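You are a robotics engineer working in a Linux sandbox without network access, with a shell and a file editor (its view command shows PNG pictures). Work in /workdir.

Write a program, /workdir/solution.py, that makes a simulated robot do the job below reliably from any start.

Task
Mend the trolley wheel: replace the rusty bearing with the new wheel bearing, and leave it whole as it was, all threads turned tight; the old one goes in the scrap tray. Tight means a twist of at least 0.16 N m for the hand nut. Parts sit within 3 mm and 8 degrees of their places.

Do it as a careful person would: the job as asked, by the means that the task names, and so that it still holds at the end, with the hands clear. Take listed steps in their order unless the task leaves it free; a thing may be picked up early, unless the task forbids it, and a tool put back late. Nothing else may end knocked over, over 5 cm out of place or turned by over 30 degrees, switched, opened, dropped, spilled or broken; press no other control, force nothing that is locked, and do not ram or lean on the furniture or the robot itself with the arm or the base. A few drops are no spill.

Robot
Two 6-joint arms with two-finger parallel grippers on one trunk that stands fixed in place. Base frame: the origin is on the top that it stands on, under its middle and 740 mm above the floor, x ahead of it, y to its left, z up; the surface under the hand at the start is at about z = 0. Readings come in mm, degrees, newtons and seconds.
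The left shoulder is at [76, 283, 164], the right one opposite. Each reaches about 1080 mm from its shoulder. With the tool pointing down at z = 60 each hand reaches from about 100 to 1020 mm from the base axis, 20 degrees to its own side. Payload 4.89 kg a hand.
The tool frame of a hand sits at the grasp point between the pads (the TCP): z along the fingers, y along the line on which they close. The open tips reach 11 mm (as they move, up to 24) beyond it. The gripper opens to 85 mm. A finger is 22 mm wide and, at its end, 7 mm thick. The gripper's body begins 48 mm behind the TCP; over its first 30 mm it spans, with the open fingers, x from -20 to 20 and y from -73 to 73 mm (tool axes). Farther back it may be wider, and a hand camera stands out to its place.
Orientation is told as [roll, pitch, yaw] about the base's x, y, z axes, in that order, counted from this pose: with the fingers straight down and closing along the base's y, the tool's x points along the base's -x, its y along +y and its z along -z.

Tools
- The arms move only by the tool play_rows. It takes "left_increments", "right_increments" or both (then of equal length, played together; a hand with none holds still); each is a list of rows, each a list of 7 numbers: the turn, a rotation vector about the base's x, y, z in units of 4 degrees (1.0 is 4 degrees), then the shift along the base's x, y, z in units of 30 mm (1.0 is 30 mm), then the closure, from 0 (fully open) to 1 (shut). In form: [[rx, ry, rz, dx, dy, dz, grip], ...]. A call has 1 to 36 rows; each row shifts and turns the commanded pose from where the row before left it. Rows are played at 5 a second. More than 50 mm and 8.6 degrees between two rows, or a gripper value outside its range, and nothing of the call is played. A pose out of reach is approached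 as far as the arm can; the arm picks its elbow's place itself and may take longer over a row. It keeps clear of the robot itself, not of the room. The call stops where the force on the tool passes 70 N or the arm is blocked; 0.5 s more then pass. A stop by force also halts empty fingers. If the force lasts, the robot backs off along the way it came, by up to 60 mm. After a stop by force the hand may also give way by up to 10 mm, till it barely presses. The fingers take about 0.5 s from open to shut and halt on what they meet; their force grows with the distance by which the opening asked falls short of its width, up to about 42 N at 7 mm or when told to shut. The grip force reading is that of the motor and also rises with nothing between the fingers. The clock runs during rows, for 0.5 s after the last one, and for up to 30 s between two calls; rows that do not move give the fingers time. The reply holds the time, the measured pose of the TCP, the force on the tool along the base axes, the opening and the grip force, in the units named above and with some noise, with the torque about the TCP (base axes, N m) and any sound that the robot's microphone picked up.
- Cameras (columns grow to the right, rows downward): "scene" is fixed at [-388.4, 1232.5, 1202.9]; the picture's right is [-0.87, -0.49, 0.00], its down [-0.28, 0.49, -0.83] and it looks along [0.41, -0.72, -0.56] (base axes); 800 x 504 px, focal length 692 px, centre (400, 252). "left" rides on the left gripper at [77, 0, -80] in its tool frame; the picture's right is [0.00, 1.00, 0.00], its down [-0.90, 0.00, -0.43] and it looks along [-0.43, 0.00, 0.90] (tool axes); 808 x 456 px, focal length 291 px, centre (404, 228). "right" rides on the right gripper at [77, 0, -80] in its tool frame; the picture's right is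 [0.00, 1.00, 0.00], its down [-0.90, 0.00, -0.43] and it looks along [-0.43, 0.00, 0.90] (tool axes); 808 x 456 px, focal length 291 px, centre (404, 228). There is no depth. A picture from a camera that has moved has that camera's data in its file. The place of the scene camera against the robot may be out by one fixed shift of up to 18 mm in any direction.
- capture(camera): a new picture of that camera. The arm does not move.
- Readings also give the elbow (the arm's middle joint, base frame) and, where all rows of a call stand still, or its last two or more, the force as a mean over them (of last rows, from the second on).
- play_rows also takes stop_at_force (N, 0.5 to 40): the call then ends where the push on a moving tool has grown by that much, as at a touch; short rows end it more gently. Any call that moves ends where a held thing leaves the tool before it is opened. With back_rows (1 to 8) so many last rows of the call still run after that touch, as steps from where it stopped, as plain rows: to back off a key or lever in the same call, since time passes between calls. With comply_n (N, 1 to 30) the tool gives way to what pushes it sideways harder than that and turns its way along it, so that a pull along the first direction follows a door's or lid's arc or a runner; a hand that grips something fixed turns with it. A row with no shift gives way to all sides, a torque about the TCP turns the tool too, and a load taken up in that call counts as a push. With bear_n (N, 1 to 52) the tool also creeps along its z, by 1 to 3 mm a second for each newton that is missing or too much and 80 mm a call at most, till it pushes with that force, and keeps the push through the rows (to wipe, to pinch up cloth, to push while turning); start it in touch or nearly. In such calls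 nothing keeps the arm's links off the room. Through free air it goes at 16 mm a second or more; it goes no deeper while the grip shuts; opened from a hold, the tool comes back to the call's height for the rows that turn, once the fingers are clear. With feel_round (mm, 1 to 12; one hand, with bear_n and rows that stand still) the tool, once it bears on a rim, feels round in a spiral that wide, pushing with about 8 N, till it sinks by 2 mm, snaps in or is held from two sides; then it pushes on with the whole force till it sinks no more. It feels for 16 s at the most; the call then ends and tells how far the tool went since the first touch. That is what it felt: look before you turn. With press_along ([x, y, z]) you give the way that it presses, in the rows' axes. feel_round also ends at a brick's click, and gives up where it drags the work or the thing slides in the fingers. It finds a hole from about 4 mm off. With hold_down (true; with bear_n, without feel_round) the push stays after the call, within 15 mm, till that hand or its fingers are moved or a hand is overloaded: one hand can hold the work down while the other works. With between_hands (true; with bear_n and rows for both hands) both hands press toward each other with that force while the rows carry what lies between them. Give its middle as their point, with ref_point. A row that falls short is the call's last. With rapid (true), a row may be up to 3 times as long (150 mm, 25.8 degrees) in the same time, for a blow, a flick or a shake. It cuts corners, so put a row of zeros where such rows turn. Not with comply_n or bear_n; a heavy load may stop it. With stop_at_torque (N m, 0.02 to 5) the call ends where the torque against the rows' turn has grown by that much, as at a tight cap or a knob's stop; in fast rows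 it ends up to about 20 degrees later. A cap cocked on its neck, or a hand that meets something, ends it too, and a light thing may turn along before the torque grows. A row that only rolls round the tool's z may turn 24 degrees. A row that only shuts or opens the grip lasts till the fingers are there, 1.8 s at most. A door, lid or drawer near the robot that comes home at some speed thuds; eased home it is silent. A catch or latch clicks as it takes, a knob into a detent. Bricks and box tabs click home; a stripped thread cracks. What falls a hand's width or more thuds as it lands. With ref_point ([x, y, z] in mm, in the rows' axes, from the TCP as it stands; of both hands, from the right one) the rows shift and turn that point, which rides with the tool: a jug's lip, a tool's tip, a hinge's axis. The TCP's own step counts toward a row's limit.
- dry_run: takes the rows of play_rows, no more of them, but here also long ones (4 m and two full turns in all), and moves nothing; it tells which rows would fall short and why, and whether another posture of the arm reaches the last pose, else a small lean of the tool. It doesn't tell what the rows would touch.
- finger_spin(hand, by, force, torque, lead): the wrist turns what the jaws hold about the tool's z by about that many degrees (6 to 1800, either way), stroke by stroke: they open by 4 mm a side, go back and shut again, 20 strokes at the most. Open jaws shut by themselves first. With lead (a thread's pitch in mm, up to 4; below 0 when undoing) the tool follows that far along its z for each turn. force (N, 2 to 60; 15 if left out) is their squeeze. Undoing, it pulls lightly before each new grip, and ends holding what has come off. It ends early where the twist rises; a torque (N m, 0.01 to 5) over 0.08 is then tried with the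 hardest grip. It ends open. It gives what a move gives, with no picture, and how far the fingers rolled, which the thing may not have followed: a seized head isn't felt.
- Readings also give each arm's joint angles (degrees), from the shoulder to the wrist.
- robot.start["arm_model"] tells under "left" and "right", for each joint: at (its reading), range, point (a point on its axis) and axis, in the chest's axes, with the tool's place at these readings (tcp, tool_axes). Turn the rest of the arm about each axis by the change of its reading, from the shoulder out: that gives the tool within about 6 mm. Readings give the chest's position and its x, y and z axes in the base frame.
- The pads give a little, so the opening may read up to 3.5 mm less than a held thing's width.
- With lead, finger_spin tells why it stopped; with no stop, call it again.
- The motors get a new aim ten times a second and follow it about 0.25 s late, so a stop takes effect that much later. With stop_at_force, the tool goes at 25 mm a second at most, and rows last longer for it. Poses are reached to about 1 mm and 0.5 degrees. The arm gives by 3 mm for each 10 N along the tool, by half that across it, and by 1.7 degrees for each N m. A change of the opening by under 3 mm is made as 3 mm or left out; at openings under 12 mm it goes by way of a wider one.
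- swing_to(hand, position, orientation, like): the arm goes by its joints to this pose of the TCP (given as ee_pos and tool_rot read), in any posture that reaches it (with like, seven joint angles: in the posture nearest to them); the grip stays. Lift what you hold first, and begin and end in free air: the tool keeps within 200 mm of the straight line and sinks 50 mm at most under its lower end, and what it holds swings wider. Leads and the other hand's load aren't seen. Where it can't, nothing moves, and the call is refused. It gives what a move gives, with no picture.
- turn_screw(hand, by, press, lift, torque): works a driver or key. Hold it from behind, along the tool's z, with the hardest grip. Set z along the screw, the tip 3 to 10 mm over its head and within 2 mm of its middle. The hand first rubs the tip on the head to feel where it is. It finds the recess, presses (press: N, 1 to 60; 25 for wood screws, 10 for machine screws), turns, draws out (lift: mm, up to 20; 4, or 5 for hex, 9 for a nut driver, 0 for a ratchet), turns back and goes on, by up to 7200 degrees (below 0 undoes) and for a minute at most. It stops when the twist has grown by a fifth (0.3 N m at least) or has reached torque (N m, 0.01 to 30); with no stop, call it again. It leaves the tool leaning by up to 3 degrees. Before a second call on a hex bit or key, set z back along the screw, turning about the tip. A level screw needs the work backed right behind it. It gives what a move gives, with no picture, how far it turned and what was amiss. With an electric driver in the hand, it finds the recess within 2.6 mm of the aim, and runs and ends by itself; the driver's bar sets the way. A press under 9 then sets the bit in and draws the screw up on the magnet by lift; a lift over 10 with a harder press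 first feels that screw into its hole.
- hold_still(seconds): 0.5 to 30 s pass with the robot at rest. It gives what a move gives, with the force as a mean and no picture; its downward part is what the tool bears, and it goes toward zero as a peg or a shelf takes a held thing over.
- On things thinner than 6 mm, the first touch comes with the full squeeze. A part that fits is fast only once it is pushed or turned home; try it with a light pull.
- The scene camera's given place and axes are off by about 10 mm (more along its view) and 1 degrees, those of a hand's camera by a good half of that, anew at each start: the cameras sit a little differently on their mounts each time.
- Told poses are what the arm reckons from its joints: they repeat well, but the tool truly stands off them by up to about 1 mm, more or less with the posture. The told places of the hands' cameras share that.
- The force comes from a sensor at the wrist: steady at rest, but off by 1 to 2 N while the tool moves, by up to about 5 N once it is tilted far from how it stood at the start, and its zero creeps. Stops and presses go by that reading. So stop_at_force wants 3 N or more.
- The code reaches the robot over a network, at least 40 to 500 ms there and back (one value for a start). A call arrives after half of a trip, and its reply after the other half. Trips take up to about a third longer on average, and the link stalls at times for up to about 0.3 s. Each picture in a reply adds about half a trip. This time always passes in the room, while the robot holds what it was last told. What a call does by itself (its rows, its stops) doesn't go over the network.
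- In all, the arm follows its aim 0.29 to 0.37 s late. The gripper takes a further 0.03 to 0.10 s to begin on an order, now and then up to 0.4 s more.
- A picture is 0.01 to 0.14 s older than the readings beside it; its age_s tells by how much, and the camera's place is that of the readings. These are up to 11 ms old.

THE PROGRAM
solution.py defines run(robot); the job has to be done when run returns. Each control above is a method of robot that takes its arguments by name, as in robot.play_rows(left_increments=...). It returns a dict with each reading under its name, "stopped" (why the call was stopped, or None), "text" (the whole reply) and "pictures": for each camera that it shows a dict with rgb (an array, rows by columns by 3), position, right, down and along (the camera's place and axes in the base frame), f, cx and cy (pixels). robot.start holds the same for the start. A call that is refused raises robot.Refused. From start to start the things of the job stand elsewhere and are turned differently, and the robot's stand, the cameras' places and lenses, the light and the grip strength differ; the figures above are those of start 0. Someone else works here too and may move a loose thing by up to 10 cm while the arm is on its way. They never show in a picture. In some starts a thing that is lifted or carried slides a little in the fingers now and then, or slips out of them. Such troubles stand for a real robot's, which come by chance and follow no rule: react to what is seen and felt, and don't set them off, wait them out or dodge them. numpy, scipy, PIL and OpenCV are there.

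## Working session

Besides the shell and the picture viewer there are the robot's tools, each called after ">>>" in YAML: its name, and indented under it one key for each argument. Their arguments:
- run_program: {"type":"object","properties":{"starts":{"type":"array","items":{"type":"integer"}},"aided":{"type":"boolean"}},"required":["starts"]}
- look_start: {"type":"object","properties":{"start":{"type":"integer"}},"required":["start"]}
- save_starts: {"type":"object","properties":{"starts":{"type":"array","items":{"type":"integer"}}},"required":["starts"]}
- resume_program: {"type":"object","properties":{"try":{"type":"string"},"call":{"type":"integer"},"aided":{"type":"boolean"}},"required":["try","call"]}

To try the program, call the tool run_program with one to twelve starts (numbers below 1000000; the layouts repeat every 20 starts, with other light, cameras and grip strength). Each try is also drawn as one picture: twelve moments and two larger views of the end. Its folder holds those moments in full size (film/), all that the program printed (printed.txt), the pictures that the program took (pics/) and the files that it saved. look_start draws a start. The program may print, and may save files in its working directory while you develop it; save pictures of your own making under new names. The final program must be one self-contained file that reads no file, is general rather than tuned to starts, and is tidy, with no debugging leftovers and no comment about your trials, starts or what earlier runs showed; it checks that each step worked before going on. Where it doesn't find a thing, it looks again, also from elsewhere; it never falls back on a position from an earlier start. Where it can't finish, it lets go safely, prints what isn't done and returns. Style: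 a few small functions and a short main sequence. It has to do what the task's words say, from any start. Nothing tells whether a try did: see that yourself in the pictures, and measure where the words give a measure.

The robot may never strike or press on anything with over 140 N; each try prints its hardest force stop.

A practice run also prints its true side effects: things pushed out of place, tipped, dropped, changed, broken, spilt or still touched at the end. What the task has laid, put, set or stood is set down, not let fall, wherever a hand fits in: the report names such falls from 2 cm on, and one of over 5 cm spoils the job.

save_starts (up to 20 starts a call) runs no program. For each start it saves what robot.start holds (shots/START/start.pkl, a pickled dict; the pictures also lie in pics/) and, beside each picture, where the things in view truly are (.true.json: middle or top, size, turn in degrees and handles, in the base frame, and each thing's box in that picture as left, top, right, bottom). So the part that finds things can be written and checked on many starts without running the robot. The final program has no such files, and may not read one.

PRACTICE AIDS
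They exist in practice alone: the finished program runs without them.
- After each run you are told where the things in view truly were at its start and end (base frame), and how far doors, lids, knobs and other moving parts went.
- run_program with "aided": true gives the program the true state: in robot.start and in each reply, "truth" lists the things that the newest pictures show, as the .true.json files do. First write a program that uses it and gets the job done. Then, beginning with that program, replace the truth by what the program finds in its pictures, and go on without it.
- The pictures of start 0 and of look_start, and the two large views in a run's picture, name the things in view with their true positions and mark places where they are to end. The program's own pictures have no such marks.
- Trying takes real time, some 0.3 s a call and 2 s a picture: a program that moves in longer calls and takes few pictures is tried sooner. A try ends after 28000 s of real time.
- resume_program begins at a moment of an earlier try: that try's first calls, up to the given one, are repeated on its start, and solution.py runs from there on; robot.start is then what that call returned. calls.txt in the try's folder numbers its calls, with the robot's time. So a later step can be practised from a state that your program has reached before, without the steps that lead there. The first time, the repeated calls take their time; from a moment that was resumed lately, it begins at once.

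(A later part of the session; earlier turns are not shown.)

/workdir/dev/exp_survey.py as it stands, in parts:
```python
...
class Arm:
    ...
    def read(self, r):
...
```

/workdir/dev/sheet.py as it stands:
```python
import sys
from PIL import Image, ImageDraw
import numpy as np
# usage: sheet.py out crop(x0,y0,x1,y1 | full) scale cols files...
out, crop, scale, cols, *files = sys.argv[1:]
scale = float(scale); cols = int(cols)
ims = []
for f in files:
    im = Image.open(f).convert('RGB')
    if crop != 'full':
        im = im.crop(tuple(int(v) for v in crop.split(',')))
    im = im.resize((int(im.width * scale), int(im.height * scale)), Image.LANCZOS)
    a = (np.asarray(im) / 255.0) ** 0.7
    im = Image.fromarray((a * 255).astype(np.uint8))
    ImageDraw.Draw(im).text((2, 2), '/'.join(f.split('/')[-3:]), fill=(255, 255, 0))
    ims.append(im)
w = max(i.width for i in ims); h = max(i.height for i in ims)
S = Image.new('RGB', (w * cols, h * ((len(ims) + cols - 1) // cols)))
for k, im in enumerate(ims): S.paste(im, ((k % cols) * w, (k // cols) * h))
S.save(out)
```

View /tmp/a.png

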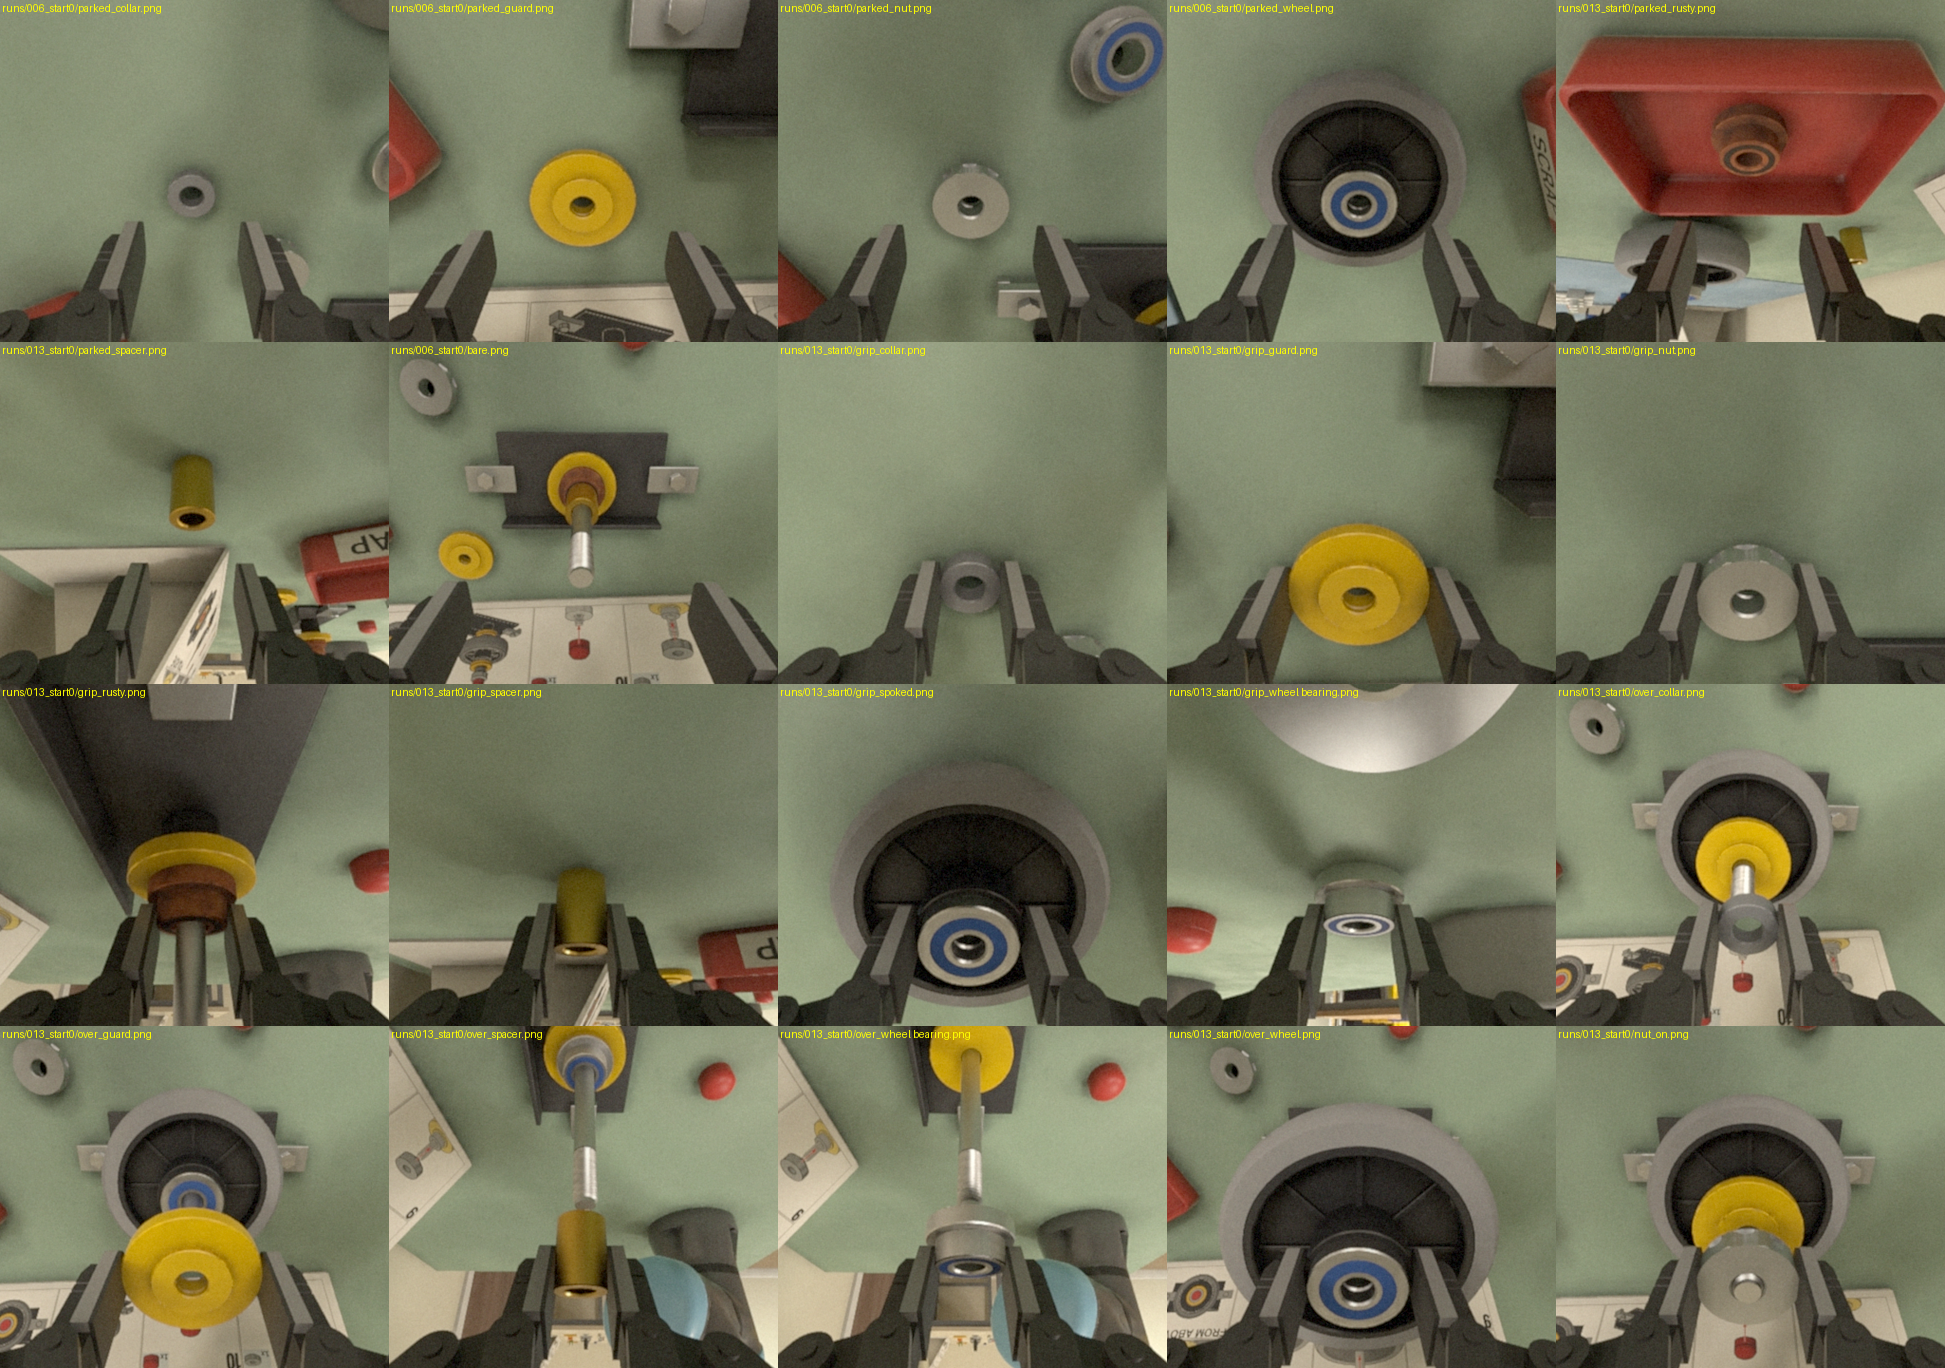

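```bash
mkdir -p /workdir/dev && cd /workdir && cat > dev/cal1.py <<'E'
import pickle, sys, numpy as np, cv2
from scipy.spatial.transform import Rotation as Rot
from scipy.optimize import least_squares
from scipy.ndimage import map_coordinates
def load(s,n): return pickle.load(open(f'data/sv{s}/{n}.pkl','rb'))
def proj(p, P, err):
    R=np.array([p['right'],p['down'],p['along']])
    q=(P-p['position'])@R.T
    q=(q-err[:3])@Rot.from_rotvec(np.radians(err[3:6])).as_matrix()
    return np.stack([p['cx']+p['f']*q[...,0]/q[...,2],p['cy']+p['f']*q[...,1]/q[...,2]],-1)
def fields(rgb):
    a=cv2.GaussianBlur(rgb.astype(np.float32),(0,0),0.8)
    r,g,b=a[...,0],a[...,1],a[...,2]
    return {'dark':-a.min(2), 'yellow':np.minimum(r,g)-b, 'red':r-np.maximum(g,b)}
if __name__=='__main__':
    d=load(0,'c1'); p=d['pic']
    # rectified pictures at several heights
    out=[]
    for n in ('c1','c2','c3','c4'):
        p=load(2,n)['pic']; ax=np.array([o for o in load(2,'c1')['truth'] if o['name']=='hub cap'][0]['centre'])
        im=cv2.resize(p['rgb'],None,fx=3,fy=3,interpolation=cv2.INTER_CUBIC)
        c=proj(p,np.array([ax[0],ax[1],110.]),np.zeros(6))*3
        x0,y0=int(c[0]-330),int(max(0,c[1]-330))
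        out.append(im[y0:y0+720,x0:x0+660])
    cv2.imwrite('/tmp/a.png',((np.vstack([np.hstack(out[:2]),np.hstack(out[2:])])[...,::-1]/255.)**0.6*255).astype(np.uint8))
E
python3 dev/cal1.py
```

```text
(no output)
```

View /tmp/a.png

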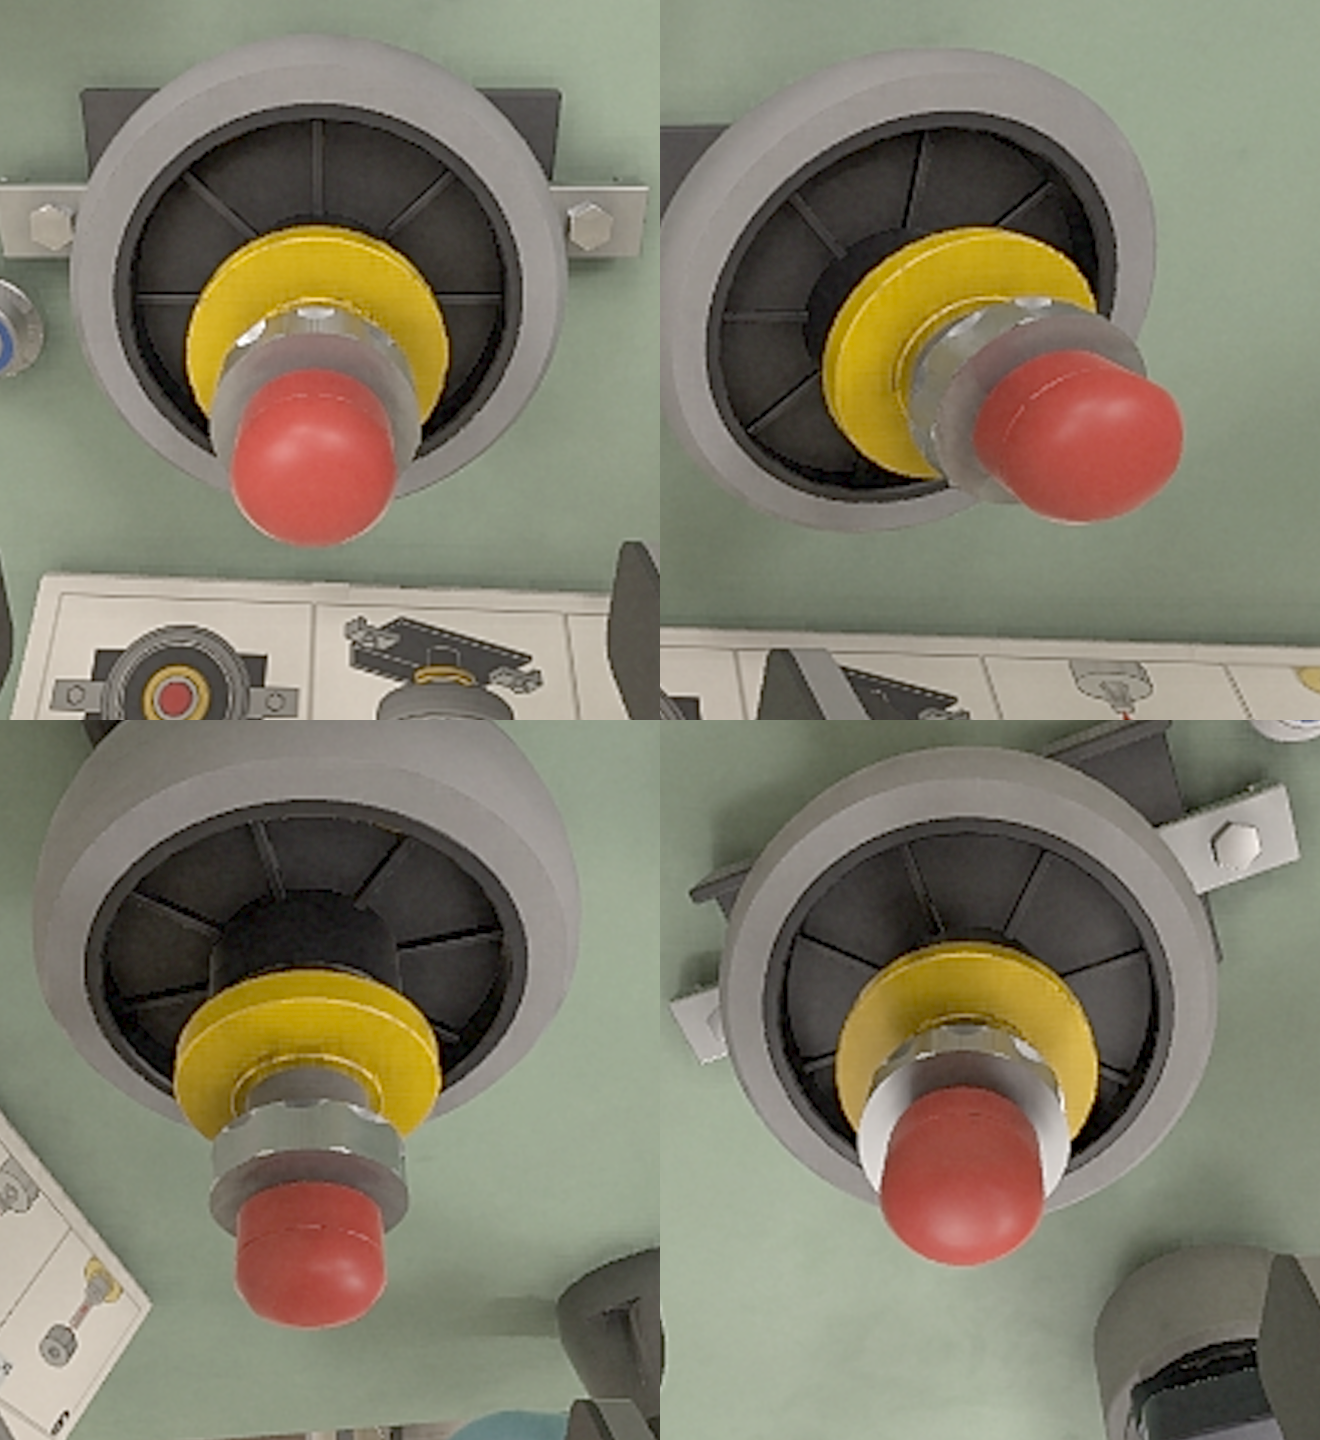

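```bash
cd /workdir && cat > dev/cal2.py <<'E'
import pickle, sys, numpy as np, cv2
from scipy.spatial.transform import Rotation as Rot
from scipy.optimize import least_squares
def load(s,n): return pickle.load(open(f'data/sv{s}/{n}.pkl','rb'))
def proj(p, P, err):
    R=np.array([p['right'],p['down'],p['along']])
    q=(P-p['position'])@R.T
    q=(q-err[:3])@Rot.from_rotvec(np.radians(err[3:6])).as_matrix()
    return np.stack([p['cx']+p['f']*q[...,0]/q[...,2],p['cy']+p['f']*q[...,1]/q[...,2]],-1)
def masks(rgb):
    a=cv2.GaussianBlur(rgb.astype(np.float32),(0,0),0.8)
    r,g,b=a[...,0],a[...,1],a[...,2]
    s=a.sum(2)+20
    lum=np.median(a.mean(2))
    return {'rim':a.max(2)<0.45*lum, 'guard':((np.minimum(r,g)-b)/s>0.16)&(r>0.9*g)&(r>0.4*lum), 'cap':((r-np.maximum(g,b))/s>0.17)&(g<0.62*r)}
T=np.radians(np.arange(0,360,10)); C=np.c_[np.cos(T),np.sin(T)]
def solid(rings): return np.vstack([np.c_[r*C,np.full(len(C),z)] for r,z in rings])
def shapes(g):
    a=np.radians([0,20,40,60,80])
    return {'rim':solid([(g[0],g[1])]),'guard':solid([(g[2],g[3]),(g[2],g[4])]),
      'cap':solid([(g[5],g[6])]+[(g[5]*np.cos(t),g[7]+(g[8]-g[7])*np.sin(t)) for t in a])}
G0=np.array([48,88,28,107,114,14,146,157,166.])
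D=C[::2]
def measure(p,ax):
    M=masks(p['rgb']); out=[]
    S=shapes(G0)
    up=proj(p,ax+[0,0,166],np.zeros(6))-proj(p,ax+[0,0,88],np.zeros(6)); up/=np.linalg.norm(up)
    for k in M:
        uv=proj(p,S[k]+ax,np.zeros(6))
        m=np.zeros(M[k].shape,np.uint8); cv2.fillConvexPoly(m,cv2.convexHull(uv.round().astype(np.int32)),1)
        n,lab=cv2.connectedComponents(M[k].astype(np.uint8))
        cnt=np.bincount(lab[m>0],minlength=n); cnt[0]=0
        v,u=np.nonzero(lab==cnt.argmax())
        d=D if k=='cap' else D[D@up<0.2]
        out.append((k,d,(np.c_[u,v]@d.T).max(0)+0.3))
    return out
def resid(x,obs,g):
    S=shapes(g); ax=np.array([x[6],x[7],0]); r=[]
    for p,ms in obs:
        for k,d,h in ms:
            r.append((proj(p,S[k]+ax,x)@d.T).max(0)-h)
    return np.concatenate(r)
if __name__=='__main__':
    names=sys.argv[1].split(',')
    data=[]
    for s in range(20):
        ax=np.array([o for o in load(s,'c1')['truth'] if o['name']=='hub cap'][0]['centre'])*[1,1,0]
        obs=[(load(s,n)['pic'],) for n in names]
        obs=[(p[0],measure(p[0],ax)) for p in obs]
        data.append((ax,obs))
    g=G0.copy()
    if len(sys.argv)>2: g=np.array(eval(sys.argv[2]))
    for it in range(4 if len(sys.argv)<3 else 1):
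        xs=[]
        for ax,obs in data:
            f=lambda x:np.r_[resid(x,obs,g),x[:3]/5,x[3:6]/0.5]
            sol=least_squares(f,np.r_[np.zeros(6),ax[:2]+3],loss='soft_l1',f_scale=0.7); xs.append(sol.x)
        if len(sys.argv)<3:
            g=least_squares(lambda g:np.concatenate([resid(x,obs,g) for x,(ax,obs) in zip(xs,data)]),g,loss='soft_l1',f_scale=0.7).x
            print(list(g.round(2)))
    np.set_printoptions(precision=2,suppress=True,linewidth=150)
    for x,(ax,obs) in zip(xs,data):
        r=resid(x,obs,g); print(x[:6],x[6:]-ax[:2],np.median(abs(r)).round(2),np.percentile(abs(r),95).round(2))
    pickle.dump(xs,open('/tmp/xs.pkl','wb'))
E
time python3 dev/cal2.py c0,c1,c2,c3,c4,c5
```

```text
[np.float64(48.41), np.float64(86.86), np.float64(28.42), np.float64(107.93), np.float64(115.78), np.float64(13.71), np.float64(144.75), np.float64(158.59), np.float64(165.56)]
[np.float64(48.7), np.float64(86.56), np.float64(28.62), np.float64(107.74), np.float64(115.2), np.float64(13.77), np.float64(144.73), np.float64(158.86), np.float64(165.47)]
[np.float64(48.91), np.float64(86.34), np.float64(28.77), np.float64(107.63), np.float64(114.7), np.float64(13.73), np.float64(144.6), np.float64(159.76), np.float64(164.27)]
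[np.float64(49.05), np.float64(86.18), np.float64(28.86), np.float64(107.56), np.float64(114.4), np.float64(13.77), np.float64(144.64), np.float64(159.78), np.float64(164.39)]
[-0.29 -0.17  8.85 -0.27  0.46 -0.39] [-0.39 -1.47] 0.44 1.84
[ 3.65  5.39 -6.77 -0.42 -0.26  0.37] [ 0.37 -1.86] 0.38 2.14
[ 2.59 -3.41 -6.99  0.08  0.51  0.05] [0.74 0.9 ] 0.34 1.27
[-4.45 -3.18 -4.66  0.01  0.14  0.43] [ 1.49 -0.68] 0.34 1.9
[-2.1   3.97 -8.08  0.2   0.11  0.41] [-0.1   1.15] 0.48 1.95
[-4.3  -5.14  2.8  -1.    0.12 -0.13] [1.17 1.01] 0.46 1.99
[-4.07 -1.34 -0.62  0.15  0.03  0.04] [-1.48 -1.29] 0.43 2.13
[-2.02 -3.32 -0.63  0.17  0.21 -0.28] [ 1.14 -0.  ] 0.44 1.33
[-4.8   0.02  0.37 -0.45  0.53 -0.2 ] [-0.6  -1.75] 0.32 1.97
[-1.93  1.94 -6.37 -0.12  0.37  0.05] [-1.11  0.65] 0.37 2.1
[-4.03  2.3  -0.12  0.41  0.29  0.04] [ 0.74 -1.73] 0.34 1.93
[-0.97 -3.63 -3.31 -0.76  0.42  0.52] [ 0.17 -1.07] 0.37 1.8
[-9.09  0.75  1.5   0.27  0.22 -0.04] [-0.64 -1.25] 0.41 2.49
[ 4.93  5.29 -2.93 -0.82  0.27  0.07] [-0.68 -0.58] 0.37 1.52
[ 0.92 -0.46 -0.64 -0.22  0.23 -0.06] [1.67 0.96] 0.47 1.93
[-1.6  -2.18 -5.94 -0.01  0.87 -0.53] [0.66 0.32] 0.41 1.42
[-0.46  1.6   1.12 -0.13  0.27  0.06] [-0.01  1.72] 0.42 2.14
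[-0.14  4.98  3.58 -0.17  0.39 -0.12] [ 1.04 -0.02] 0.44 1.63
[-1.92 -4.73 -8.24  0.23 -0.23 -0.37] [-1.38  1.03] 0.41 1.85
[-4.63  2.56  4.41 -0.28  0.48  0.45] [-0.76 -0.67] 0.41 2.1
real	0m14.001s
user	0m18.059s
sys	0m0.408s
```

```bash
cd /workdir && cat > /tmp/t.py <<'E'
import sys; sys.path.insert(0,'dev')
from cal2 import *
g=np.array([49.05,86.18,28.86,107.56,114.4,13.77,144.64,159.78,164.39])
xs=pickle.load(open('/tmp/xs.pkl','rb'))
np.set_printoptions(precision=1,suppress=True,linewidth=170)
tiles=[]
for s in (0,6,12):
    x=xs[s]; ax=np.array([x[6],x[7],0]); row=[]
    for n in 'c0 c1 c2 c3 c4 c5'.split():
        p=load(s,n)['pic']; ms=measure(p,ax); S=shapes(g)
        for k,d,h in ms: print(s,n,k,(proj(p,S[k]+ax,x)@d.T).max(0)-h)
        M=masks(p['rgb']); im=p['rgb'].copy()
        for k,c in zip(M,((0,0,255),(255,0,255),(0,255,255))):
            cs,_=cv2.findContours(M[k].astype(np.uint8),cv2.RETR_LIST,cv2.CHAIN_APPROX_NONE); cv2.drawContours(im,cs,-1,c,1)
        c=proj(p,ax+[0,0,110],x).astype(int); y0=max(0,c[1]-120)
        row.append(im[y0:y0+260,c[0]-120:c[0]+120])
    tiles.append(np.hstack(row))
cv2.imwrite('/tmp/a.png',cv2.resize(np.vstack(tiles)[...,::-1],None,fx=1.35,fy=1.35))
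E
python3 /tmp/t.py | head -40
```

```text
0 c0 rim [-0.3  0.7  0.9  0.9  1.   0.8  0.6  0.4  0.5 -0.1]
0 c0 guard [-1.2 -0.3 -0.8 -0.5 -0.5 -0.6 -0.7 -0.6 -0.7 -1.1]
0 c0 cap [-0.2 -1.2 -1.8 -0.4 -0.2 -0.2 -1.  -2.8 -2.9 -0.4 -0.   0.2  0.1  0.1 -0.1  0.  -0.6 -0.8]
0 c1 rim [ 0.4  0.  -0.1  0.3  0.1  0.4  0.4  0.4  0.4 -0.3]
0 c1 guard [-0.5  0.2 -0.6 -0.3 -0.1  0.4  0.3  0.1  0.2 -0.4]
0 c1 cap [-0.   0.5  0.9  0.3 -0.1 -0.2  0.3  0.2 -0.2 -0.9 -0.2 -0.3 -0.4 -0.2 -0.  -0.  -0.3  0.1]
0 c2 rim [-0.3 -0.3 -0.3  0.6  0.4  0.2  0.4  0.4  0.1 -0.6]
0 c2 guard [-0.4 -0.4 -0.5 -0.2 -0.6 -0.5 -0.5 -0.6 -0.5 -0. ]
0 c2 cap [ 0.9 -0.4 -0.7 -0.2  0.6  0.5 -0.3 -0.  -0.1  0.3  0.1 -0.8  0.2  0.2 -0.   0.2  0.8  0.8]
0 c3 rim [ 0.  -1.5 -0.6  0.1  0.4  0.9  0.8  0.6  0.1 -0.6]
0 c3 guard [ 0.3  0.8  0.6  0.7  0.8  0.5  0.2  0.1 -0.3  0.3]
0 c3 cap [-0.4 -0.3 -0.1 -1.1 -1.7 -1.4 -0.1  1.3  1.4  1.2  0.9  1.   1.2  0.8  0.9  0.6  0.3  0.1]
0 c4 rim [ 2.9  0.1 -0.7 -0.5 -0.2 -0.5 -0.2 -0.2  1.1  2.8]
0 c4 guard [-0.4 -0.2  0.2  0.4  0.2  0.8  0.4 -0.7 -0.1 -0.3]
0 c4 cap [ 0.5  0.3  0.4  0.6  0.7  0.7  0.7  0.5  0.2  0.4  1.2  0.  -2.5 -2.9 -2.3 -1.8  0.2  1.1]
0 c5 rim [ 1.6  1.2  0.2  0.2  0.2 -0.   0.  -0.1  0.5  0.8]
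0 c5 guard [-0.5 -0.8 -0.7 -0.5 -0.3 -0.5 -0.8 -1.1 -1.6 -1.2]
0 c5 cap [ 0.1 -2.6 -2.9 -1.8 -0.9 -0.6 -1.1 -2.1 -2.   0.5  1.2  0.4 -0.2 -0.1  0.6  0.4  0.4  0.1]
6 c0 rim [-0.3  0.9  0.6  0.7  0.5  0.5  0.1 -0.2 -0.3 -0.6]
6 c0 guard [-0.1 -0.2  0.1 -0.1 -0.2 -0.1 -0.4 -0.6 -0.8 -1. ]
6 c0 cap [-0.3 -2.6 -2.5 -0.6 -0.1 -0.4 -1.6 -2.6 -1.4 -0.1  0.3  0.3  0.1 -0.3 -0.4 -0.4 -0.3 -1. ]
6 c1 rim [-0.4  0.6  0.3  0.2  0.6  0.4  0.3 -0.2 -0.6 -0.8]
6 c1 guard [-0.3  0.6  0.2  0.4  0.2  0.6  0.6 -0.1  0.  -0.5]
6 c1 cap [-0.6 -0.2 -0.1 -1.3 -2.2 -1.3 -0.3  0.3 -0.   0.4  0.3  0.3  0.1  0.3  0.1 -0.2 -0.3 -0.4]
6 c2 rim [-1.  -1.  -0.9 -0.4 -0.6 -0.5 -0.1 -0.1 -0.4 -0.8]
6 c2 guard [-0.5 -0.3 -0.6 -0.6 -0.6 -0.7 -0.8 -0.4  0.3  0.5]
6 c2 cap [ 1.2  0.2 -0.2  0.1  0.4  0.3 -0.7 -0.6 -0.4 -0.4 -0.1 -0.2 -0.1  0.1 -0.2  0.5  1.2  1.2]
6 c3 rim [-0.6 -1.4 -0.8 -0.9 -0.4 -0.5 -0.5 -0.4 -0.7 -1.1]
6 c3 guard [-0.2  0.6  0.5 -0.1 -0.  -0.3 -0.3 -0.8 -0.4  0.3]
6 c3 cap [ 0.8  0.7  0.6 -0.6 -1.  -0.9  0.   1.4  1.2  0.1  0.2 -0.   0.1 -0.5 -0.1  0.2  0.3 -0.1]
6 c4 rim [ 0.7 -0.1 -0.4 -0.4 -0.1 -0.1  0.   0.   0.2  0.4]
6 c4 guard [0.4 0.2 0.6 0.5 0.7 1.4 1.  0.4 0.1 0.3]
6 c4 cap [  0.6   0.6   0.6   0.6   0.3   0.3   0.1   0.   -0.2   0.4   0.9  -5.3  -8.8 -10.3  -9.7  -6.    0.9   1.3]
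6 c5 rim [1.  0.2 0.3 0.5 0.3 0.2 0.2 0.1 0.4 0.4]
6 c5 guard [-1.  -0.6 -0.   0.5  0.4  0.4  0.2 -0.2 -0.4 -0.6]
6 c5 cap [-0.5 -2.6 -2.4 -1.7 -1.  -0.7 -1.1 -2.5 -1.9  0.8  1.   0.7  0.1  0.4  0.7  0.9  0.8  0.6]
12 c0 rim [ 0.1  1.1  0.4  0.4  0.4  0.3  0.4  0.2 -0.1 -0. ]
12 c0 guard [-1.3 -0.6 -0.8 -0.9 -0.9 -0.9 -1.1 -1.  -0.8 -0.9]
12 c0 cap [-1.4 -3.2 -2.5 -0.7 -0.2 -0.3 -2.  -2.5 -1.2 -0.8 -0.2 -0.3 -0.5 -0.6 -0.5 -0.4 -0.4 -0.9]
12 c1 rim [ 0.3  0.5  0.6  0.8  0.8  0.5  0.5  0.2 -0.2 -0.5]
```

View /tmp/a.png

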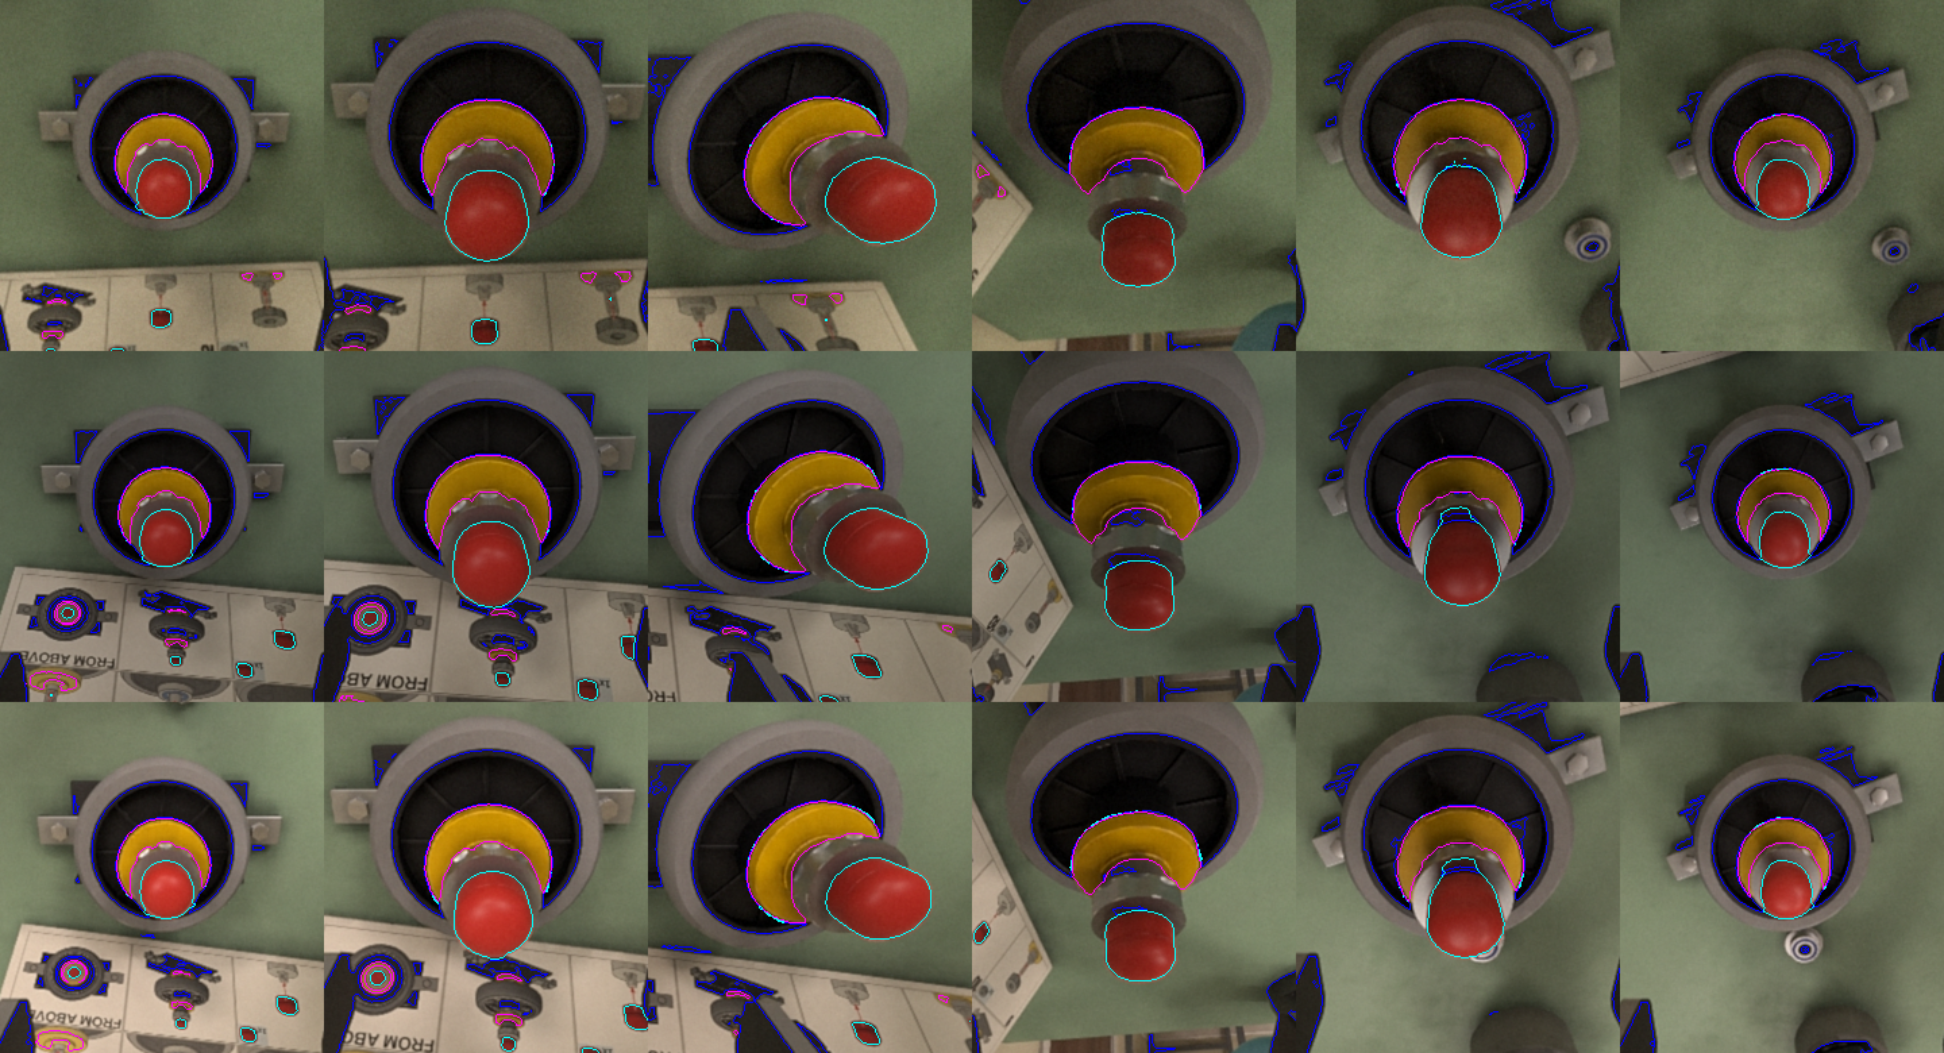

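```bash
cd /workdir && python3 - <<'E'
s=open('dev/cal2.py').read()
s=s.replace("""        v,u=np.nonzero(lab==cnt.argmax())
""","""        blob=lab==cnt.argmax()
        a=cv2.GaussianBlur(p['rgb'].astype(np.float32),(0,0),0.8); r,g,b=a[...,0],a[...,1],a[...,2]
        big=cv2.dilate(blob.astype(np.uint8),np.ones((7,7)))>0
        if k=='rim':
            f=-a.mean(2); ring=big&~(cv2.dilate(blob.astype(np.uint8),np.ones((5,5)))>0)
            thr=(np.median(f[blob])+np.median(f[ring]))/2
        else:
            f=r-np.maximum(g,b) if k=='cap' else np.minimum(r,g)-b
            thr=np.median(f[blob])*0.5
        n,lab=cv2.connectedComponents((big&(f>thr)).astype(np.uint8))
        cnt=np.bincount(lab[blob],minlength=n); cnt[0]=0
        v,u=np.nonzero(lab==cnt.argmax())
""").replace("for it in range(4 if","for it in range(12 if").replace("print(list(g.round(2)))","print(g.round(2).tolist())").replace("D@up<0.2","D@up<0.1")
open('dev/cal2.py','w').write(s)
E
time python3 dev/cal2.py c0,c1,c2,c3,c4,c5
```

```text
[48.99, 86.86, 27.94, 107.43, 115.15, 13.62, 145.23, 158.02, 165.91]
[49.24, 86.68, 28.11, 107.4, 114.25, 13.61, 145.24, 158.42, 165.72]
[49.4, 86.53, 28.21, 107.34, 113.88, 13.61, 145.24, 158.74, 165.48]
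[49.51, 86.42, 28.27, 107.29, 113.7, 13.63, 145.27, 158.85, 165.47]
[49.58, 86.35, 28.31, 107.26, 113.59, 13.63, 145.28, 158.95, 165.43]
[49.62, 86.31, 28.33, 107.24, 113.53, 13.64, 145.3, 159.01, 165.41]
[49.65, 86.28, 28.35, 107.23, 113.49, 13.64, 145.31, 159.04, 165.42]
[49.67, 86.26, 28.36, 107.22, 113.47, 13.65, 145.31, 159.06, 165.42]
[49.68, 86.25, 28.36, 107.22, 113.46, 13.65, 145.32, 159.08, 165.43]
[49.69, 86.25, 28.37, 107.22, 113.46, 13.65, 145.33, 159.09, 165.43]
[49.69, 86.25, 28.37, 107.22, 113.46, 13.65, 145.33, 159.1, 165.43]
[49.69, 86.24, 28.37, 107.22, 113.46, 13.65, 145.33, 159.11, 165.43]
[ 0.11 -0.27  8.62 -0.2   0.29 -0.32] [-0.48 -1.46] 0.41 1.03
[ 4.03  5.17 -6.99 -0.39 -0.38  0.43] [ 0.27 -1.83] 0.34 1.07
[ 3.   -3.44 -7.1   0.17  0.37  0.11] [0.65 0.89] 0.25 0.87
[-4.14 -3.41 -4.79  0.04  0.02  0.52] [ 1.44 -0.68] 0.25 0.78
[-1.78  3.45 -8.35  0.14 -0.02  0.51] [-0.19  1.22] 0.4 1.23
[-3.79 -5.24  2.58 -0.93 -0.07 -0.08] [1.1  0.97] 0.35 0.98
[-3.78 -1.33 -0.81  0.24 -0.08  0.11] [-1.56 -1.24] 0.3 0.84
[-1.81 -3.23 -0.66  0.3   0.13 -0.21] [ 1.06 -0.01] 0.24 1.0
[-4.43 -0.02  0.1  -0.35  0.39 -0.14] [-0.73 -1.76] 0.26 0.96
[-1.53  1.82 -6.61 -0.06  0.24  0.07] [-1.22  0.68] 0.28 1.02
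[-3.6   2.14 -0.25  0.46  0.14  0.12] [ 0.65 -1.76] 0.26 0.77
[-0.63 -3.58 -3.57 -0.64  0.3   0.56] [ 0.01 -1.04] 0.28 0.89
[-8.69  0.3   1.19  0.23  0.06  0.05] [-0.75 -1.21] 0.32 0.95
[ 5.31  5.25 -2.99 -0.74  0.14  0.11] [-0.8 -0.6] 0.26 0.87
[ 1.55 -0.79 -0.94 -0.23  0.02  0.01] [1.58 1.  ] 0.37 1.14
[-1.26 -2.29 -6.19  0.06  0.75 -0.45] [0.61 0.37] 0.3 0.95
[-0.15  1.51  0.87 -0.04  0.14  0.14] [-0.11  1.78] 0.36 0.95
[ 0.14  4.9   3.46 -0.11  0.26 -0.05] [ 0.96 -0.05] 0.33 1.05
[-1.34 -4.93 -8.63  0.29 -0.43 -0.27] [-1.49  1.11] 0.35 0.95
[-4.37  2.42  4.24 -0.24  0.37  0.55] [-0.81 -0.69] 0.38 0.93
real	0m29.024s
user	0m33.963s
sys	0m0.653s
```

```bash
cd /workdir; ls runs/013_start0/film runs/016_start0/film; python3 - <<'E'
from PIL import Image
import numpy as np
ims=[Image.open('runs/006_start0/side.png').convert('RGB'),Image.open('runs/003_start0/side.png').convert('RGB'),Image.open('shots/2/pics/000_scene.png').convert('RGB')] if True else []
print([i.size for i in ims])
S=Image.new('RGB',(1616,1000))
for k,i in enumerate(ims): S.paste(i,((k%2)*808,(k//2)*480))
S.save('/tmp/a.png')
E
```

```text
runs/013_start0/film:
00_306s.png
01_324s.png
02_344s.png
03_366s.png
04_386s.png
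05_408s.png
06_431s.png
07_454s.png
08_480s.png
09_506s.png
10_535s.png
11_549s.png

runs/016_start0/film:
00_606s.png
01_606s.png
02_638s.png
03_638s.png
04_638s.png
05_673s.png
06_673s.png
07_713s.png
08_713s.png
09_713s.png
10_729s.png
11_729s.png
[(808, 456), (808, 456), (800, 504)]
```

View /tmp/a.png

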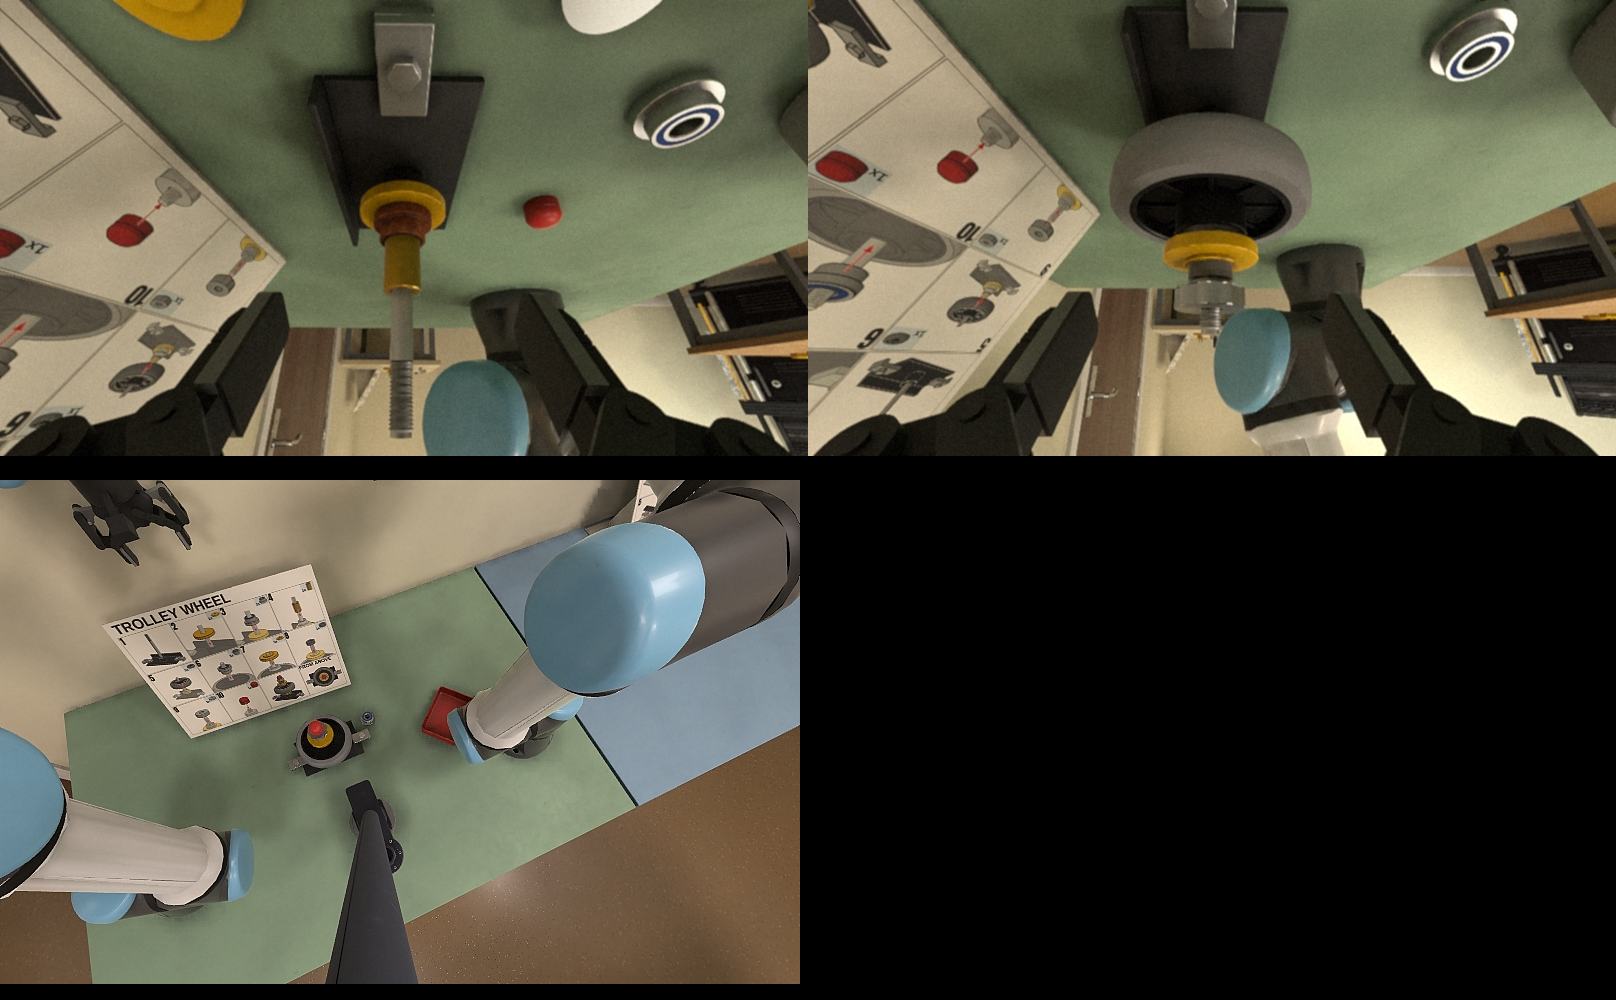

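```bash
cd /workdir; python3 -c "
from PIL import Image
print(Image.open('runs/013_start0/film/01_324s.png').size)"; python3 dev/sheet.py /tmp/a.png full 1 2 runs/013_start0/film/01*.png runs/013_start0/film/02*.png runs/013_start0/film/03*.png runs/013_start0/film/06*.png
```

```text
(640, 400)
```

View /tmp/a.png

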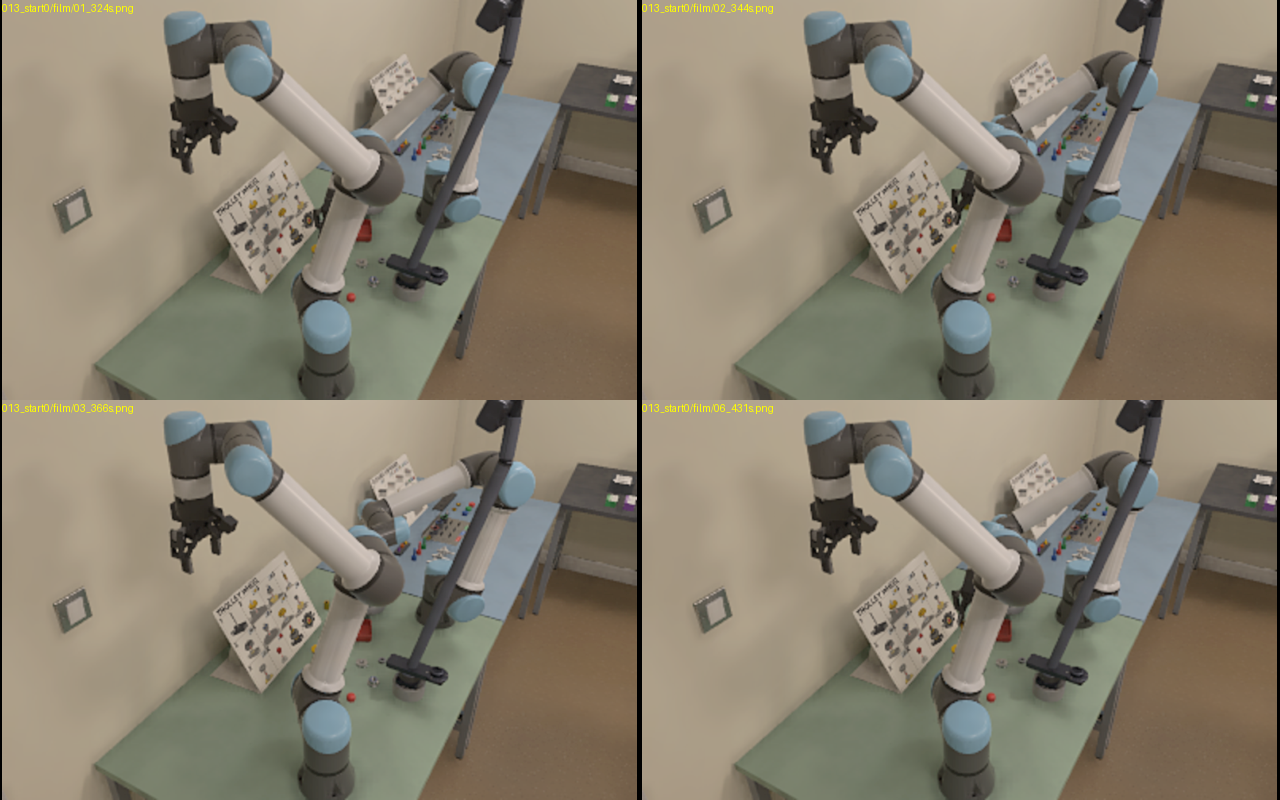

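```bash
cd /workdir && cat > /tmp/t.py <<'E'
import sys; sys.path.insert(0,'dev')
from cal2 import *
np.set_printoptions(precision=3,suppress=True,linewidth=170)
tiles=[]
for s in range(20):
    p=load(s,'s1')['pic']
    a=cv2.GaussianBlur(p['rgb'].astype(np.float32),(0,0),1.0)+8
    L=np.log(a); gm=L[...,1]-(L[...,0]*0.6+L[...,2]*0.4); rb=L[...,0]-L[...,2]
    w=(slice(60,270),slice(200,600))
    print(s,np.median(p['rgb'][w].reshape(-1,3),0),np.percentile(gm[w],[25,50,90]),np.percentile(rb[w],[15,50,85]))
    m=np.median(gm[w])
    tiles.append(cv2.resize(np.clip(gm/m*128,0,255).astype(np.uint8),None,fx=.6,fy=.6,interpolation=cv2.INTER_AREA))
cv2.imwrite('/tmp/a.png',np.vstack([np.hstack(tiles[i:i+4]) for i in range(0,20,4)]))
E
python3 /tmp/t.py
```

```text
0 [88. 93. 69.] [0.148 0.158 0.175] [0.182 0.199 0.234]
1 [ 92. 102.  82.] [0.132 0.14  0.153] [0.093 0.106 0.127]
2 [ 99. 106.  85.] [0.132 0.142 0.154] [0.103 0.117 0.153]
3 [115. 119.  92.] [0.117 0.127 0.141] [0.167 0.179 0.211]
4 [ 92. 102.  80.] [0.15  0.162 0.178] [0.087 0.103 0.139]
5 [102. 105.  80.] [0.119 0.125 0.137] [0.208 0.22  0.238]
6 [85. 93. 74.] [0.129 0.137 0.149] [0.099 0.113 0.133]
7 [ 94. 107.  89.] [0.136 0.147 0.16 ] [0.022 0.035 0.063]
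8 [113. 122.  95.] [0.126 0.138 0.154] [0.133 0.146 0.165]
9 [117. 129. 102.] [0.141 0.147 0.16 ] [0.122 0.133 0.148]
10 [101. 107.  84.] [0.122 0.132 0.145] [0.133 0.145 0.174]
11 [107. 119.  94.] [0.137 0.144 0.155] [0.109 0.119 0.133]
12 [106. 111.  87.] [0.115 0.126 0.139] [0.155 0.168 0.194]
13 [103. 110.  86.] [0.134 0.145 0.158] [0.136 0.149 0.18 ]
14 [118. 122.  98.] [0.11  0.119 0.133] [0.133 0.148 0.182]
15 [ 94. 102.  81.] [0.14  0.151 0.164] [0.104 0.117 0.146]
16 [ 97. 105.  82.] [0.132 0.138 0.149] [0.138 0.152 0.168]
17 [107. 115.  92.] [0.124 0.131 0.143] [0.113 0.126 0.152]
18 [94. 99. 78.] [0.113 0.119 0.131] [0.166 0.176 0.189]
19 [113. 118.  91.] [0.121 0.133 0.145] [0.162 0.177 0.209]
```

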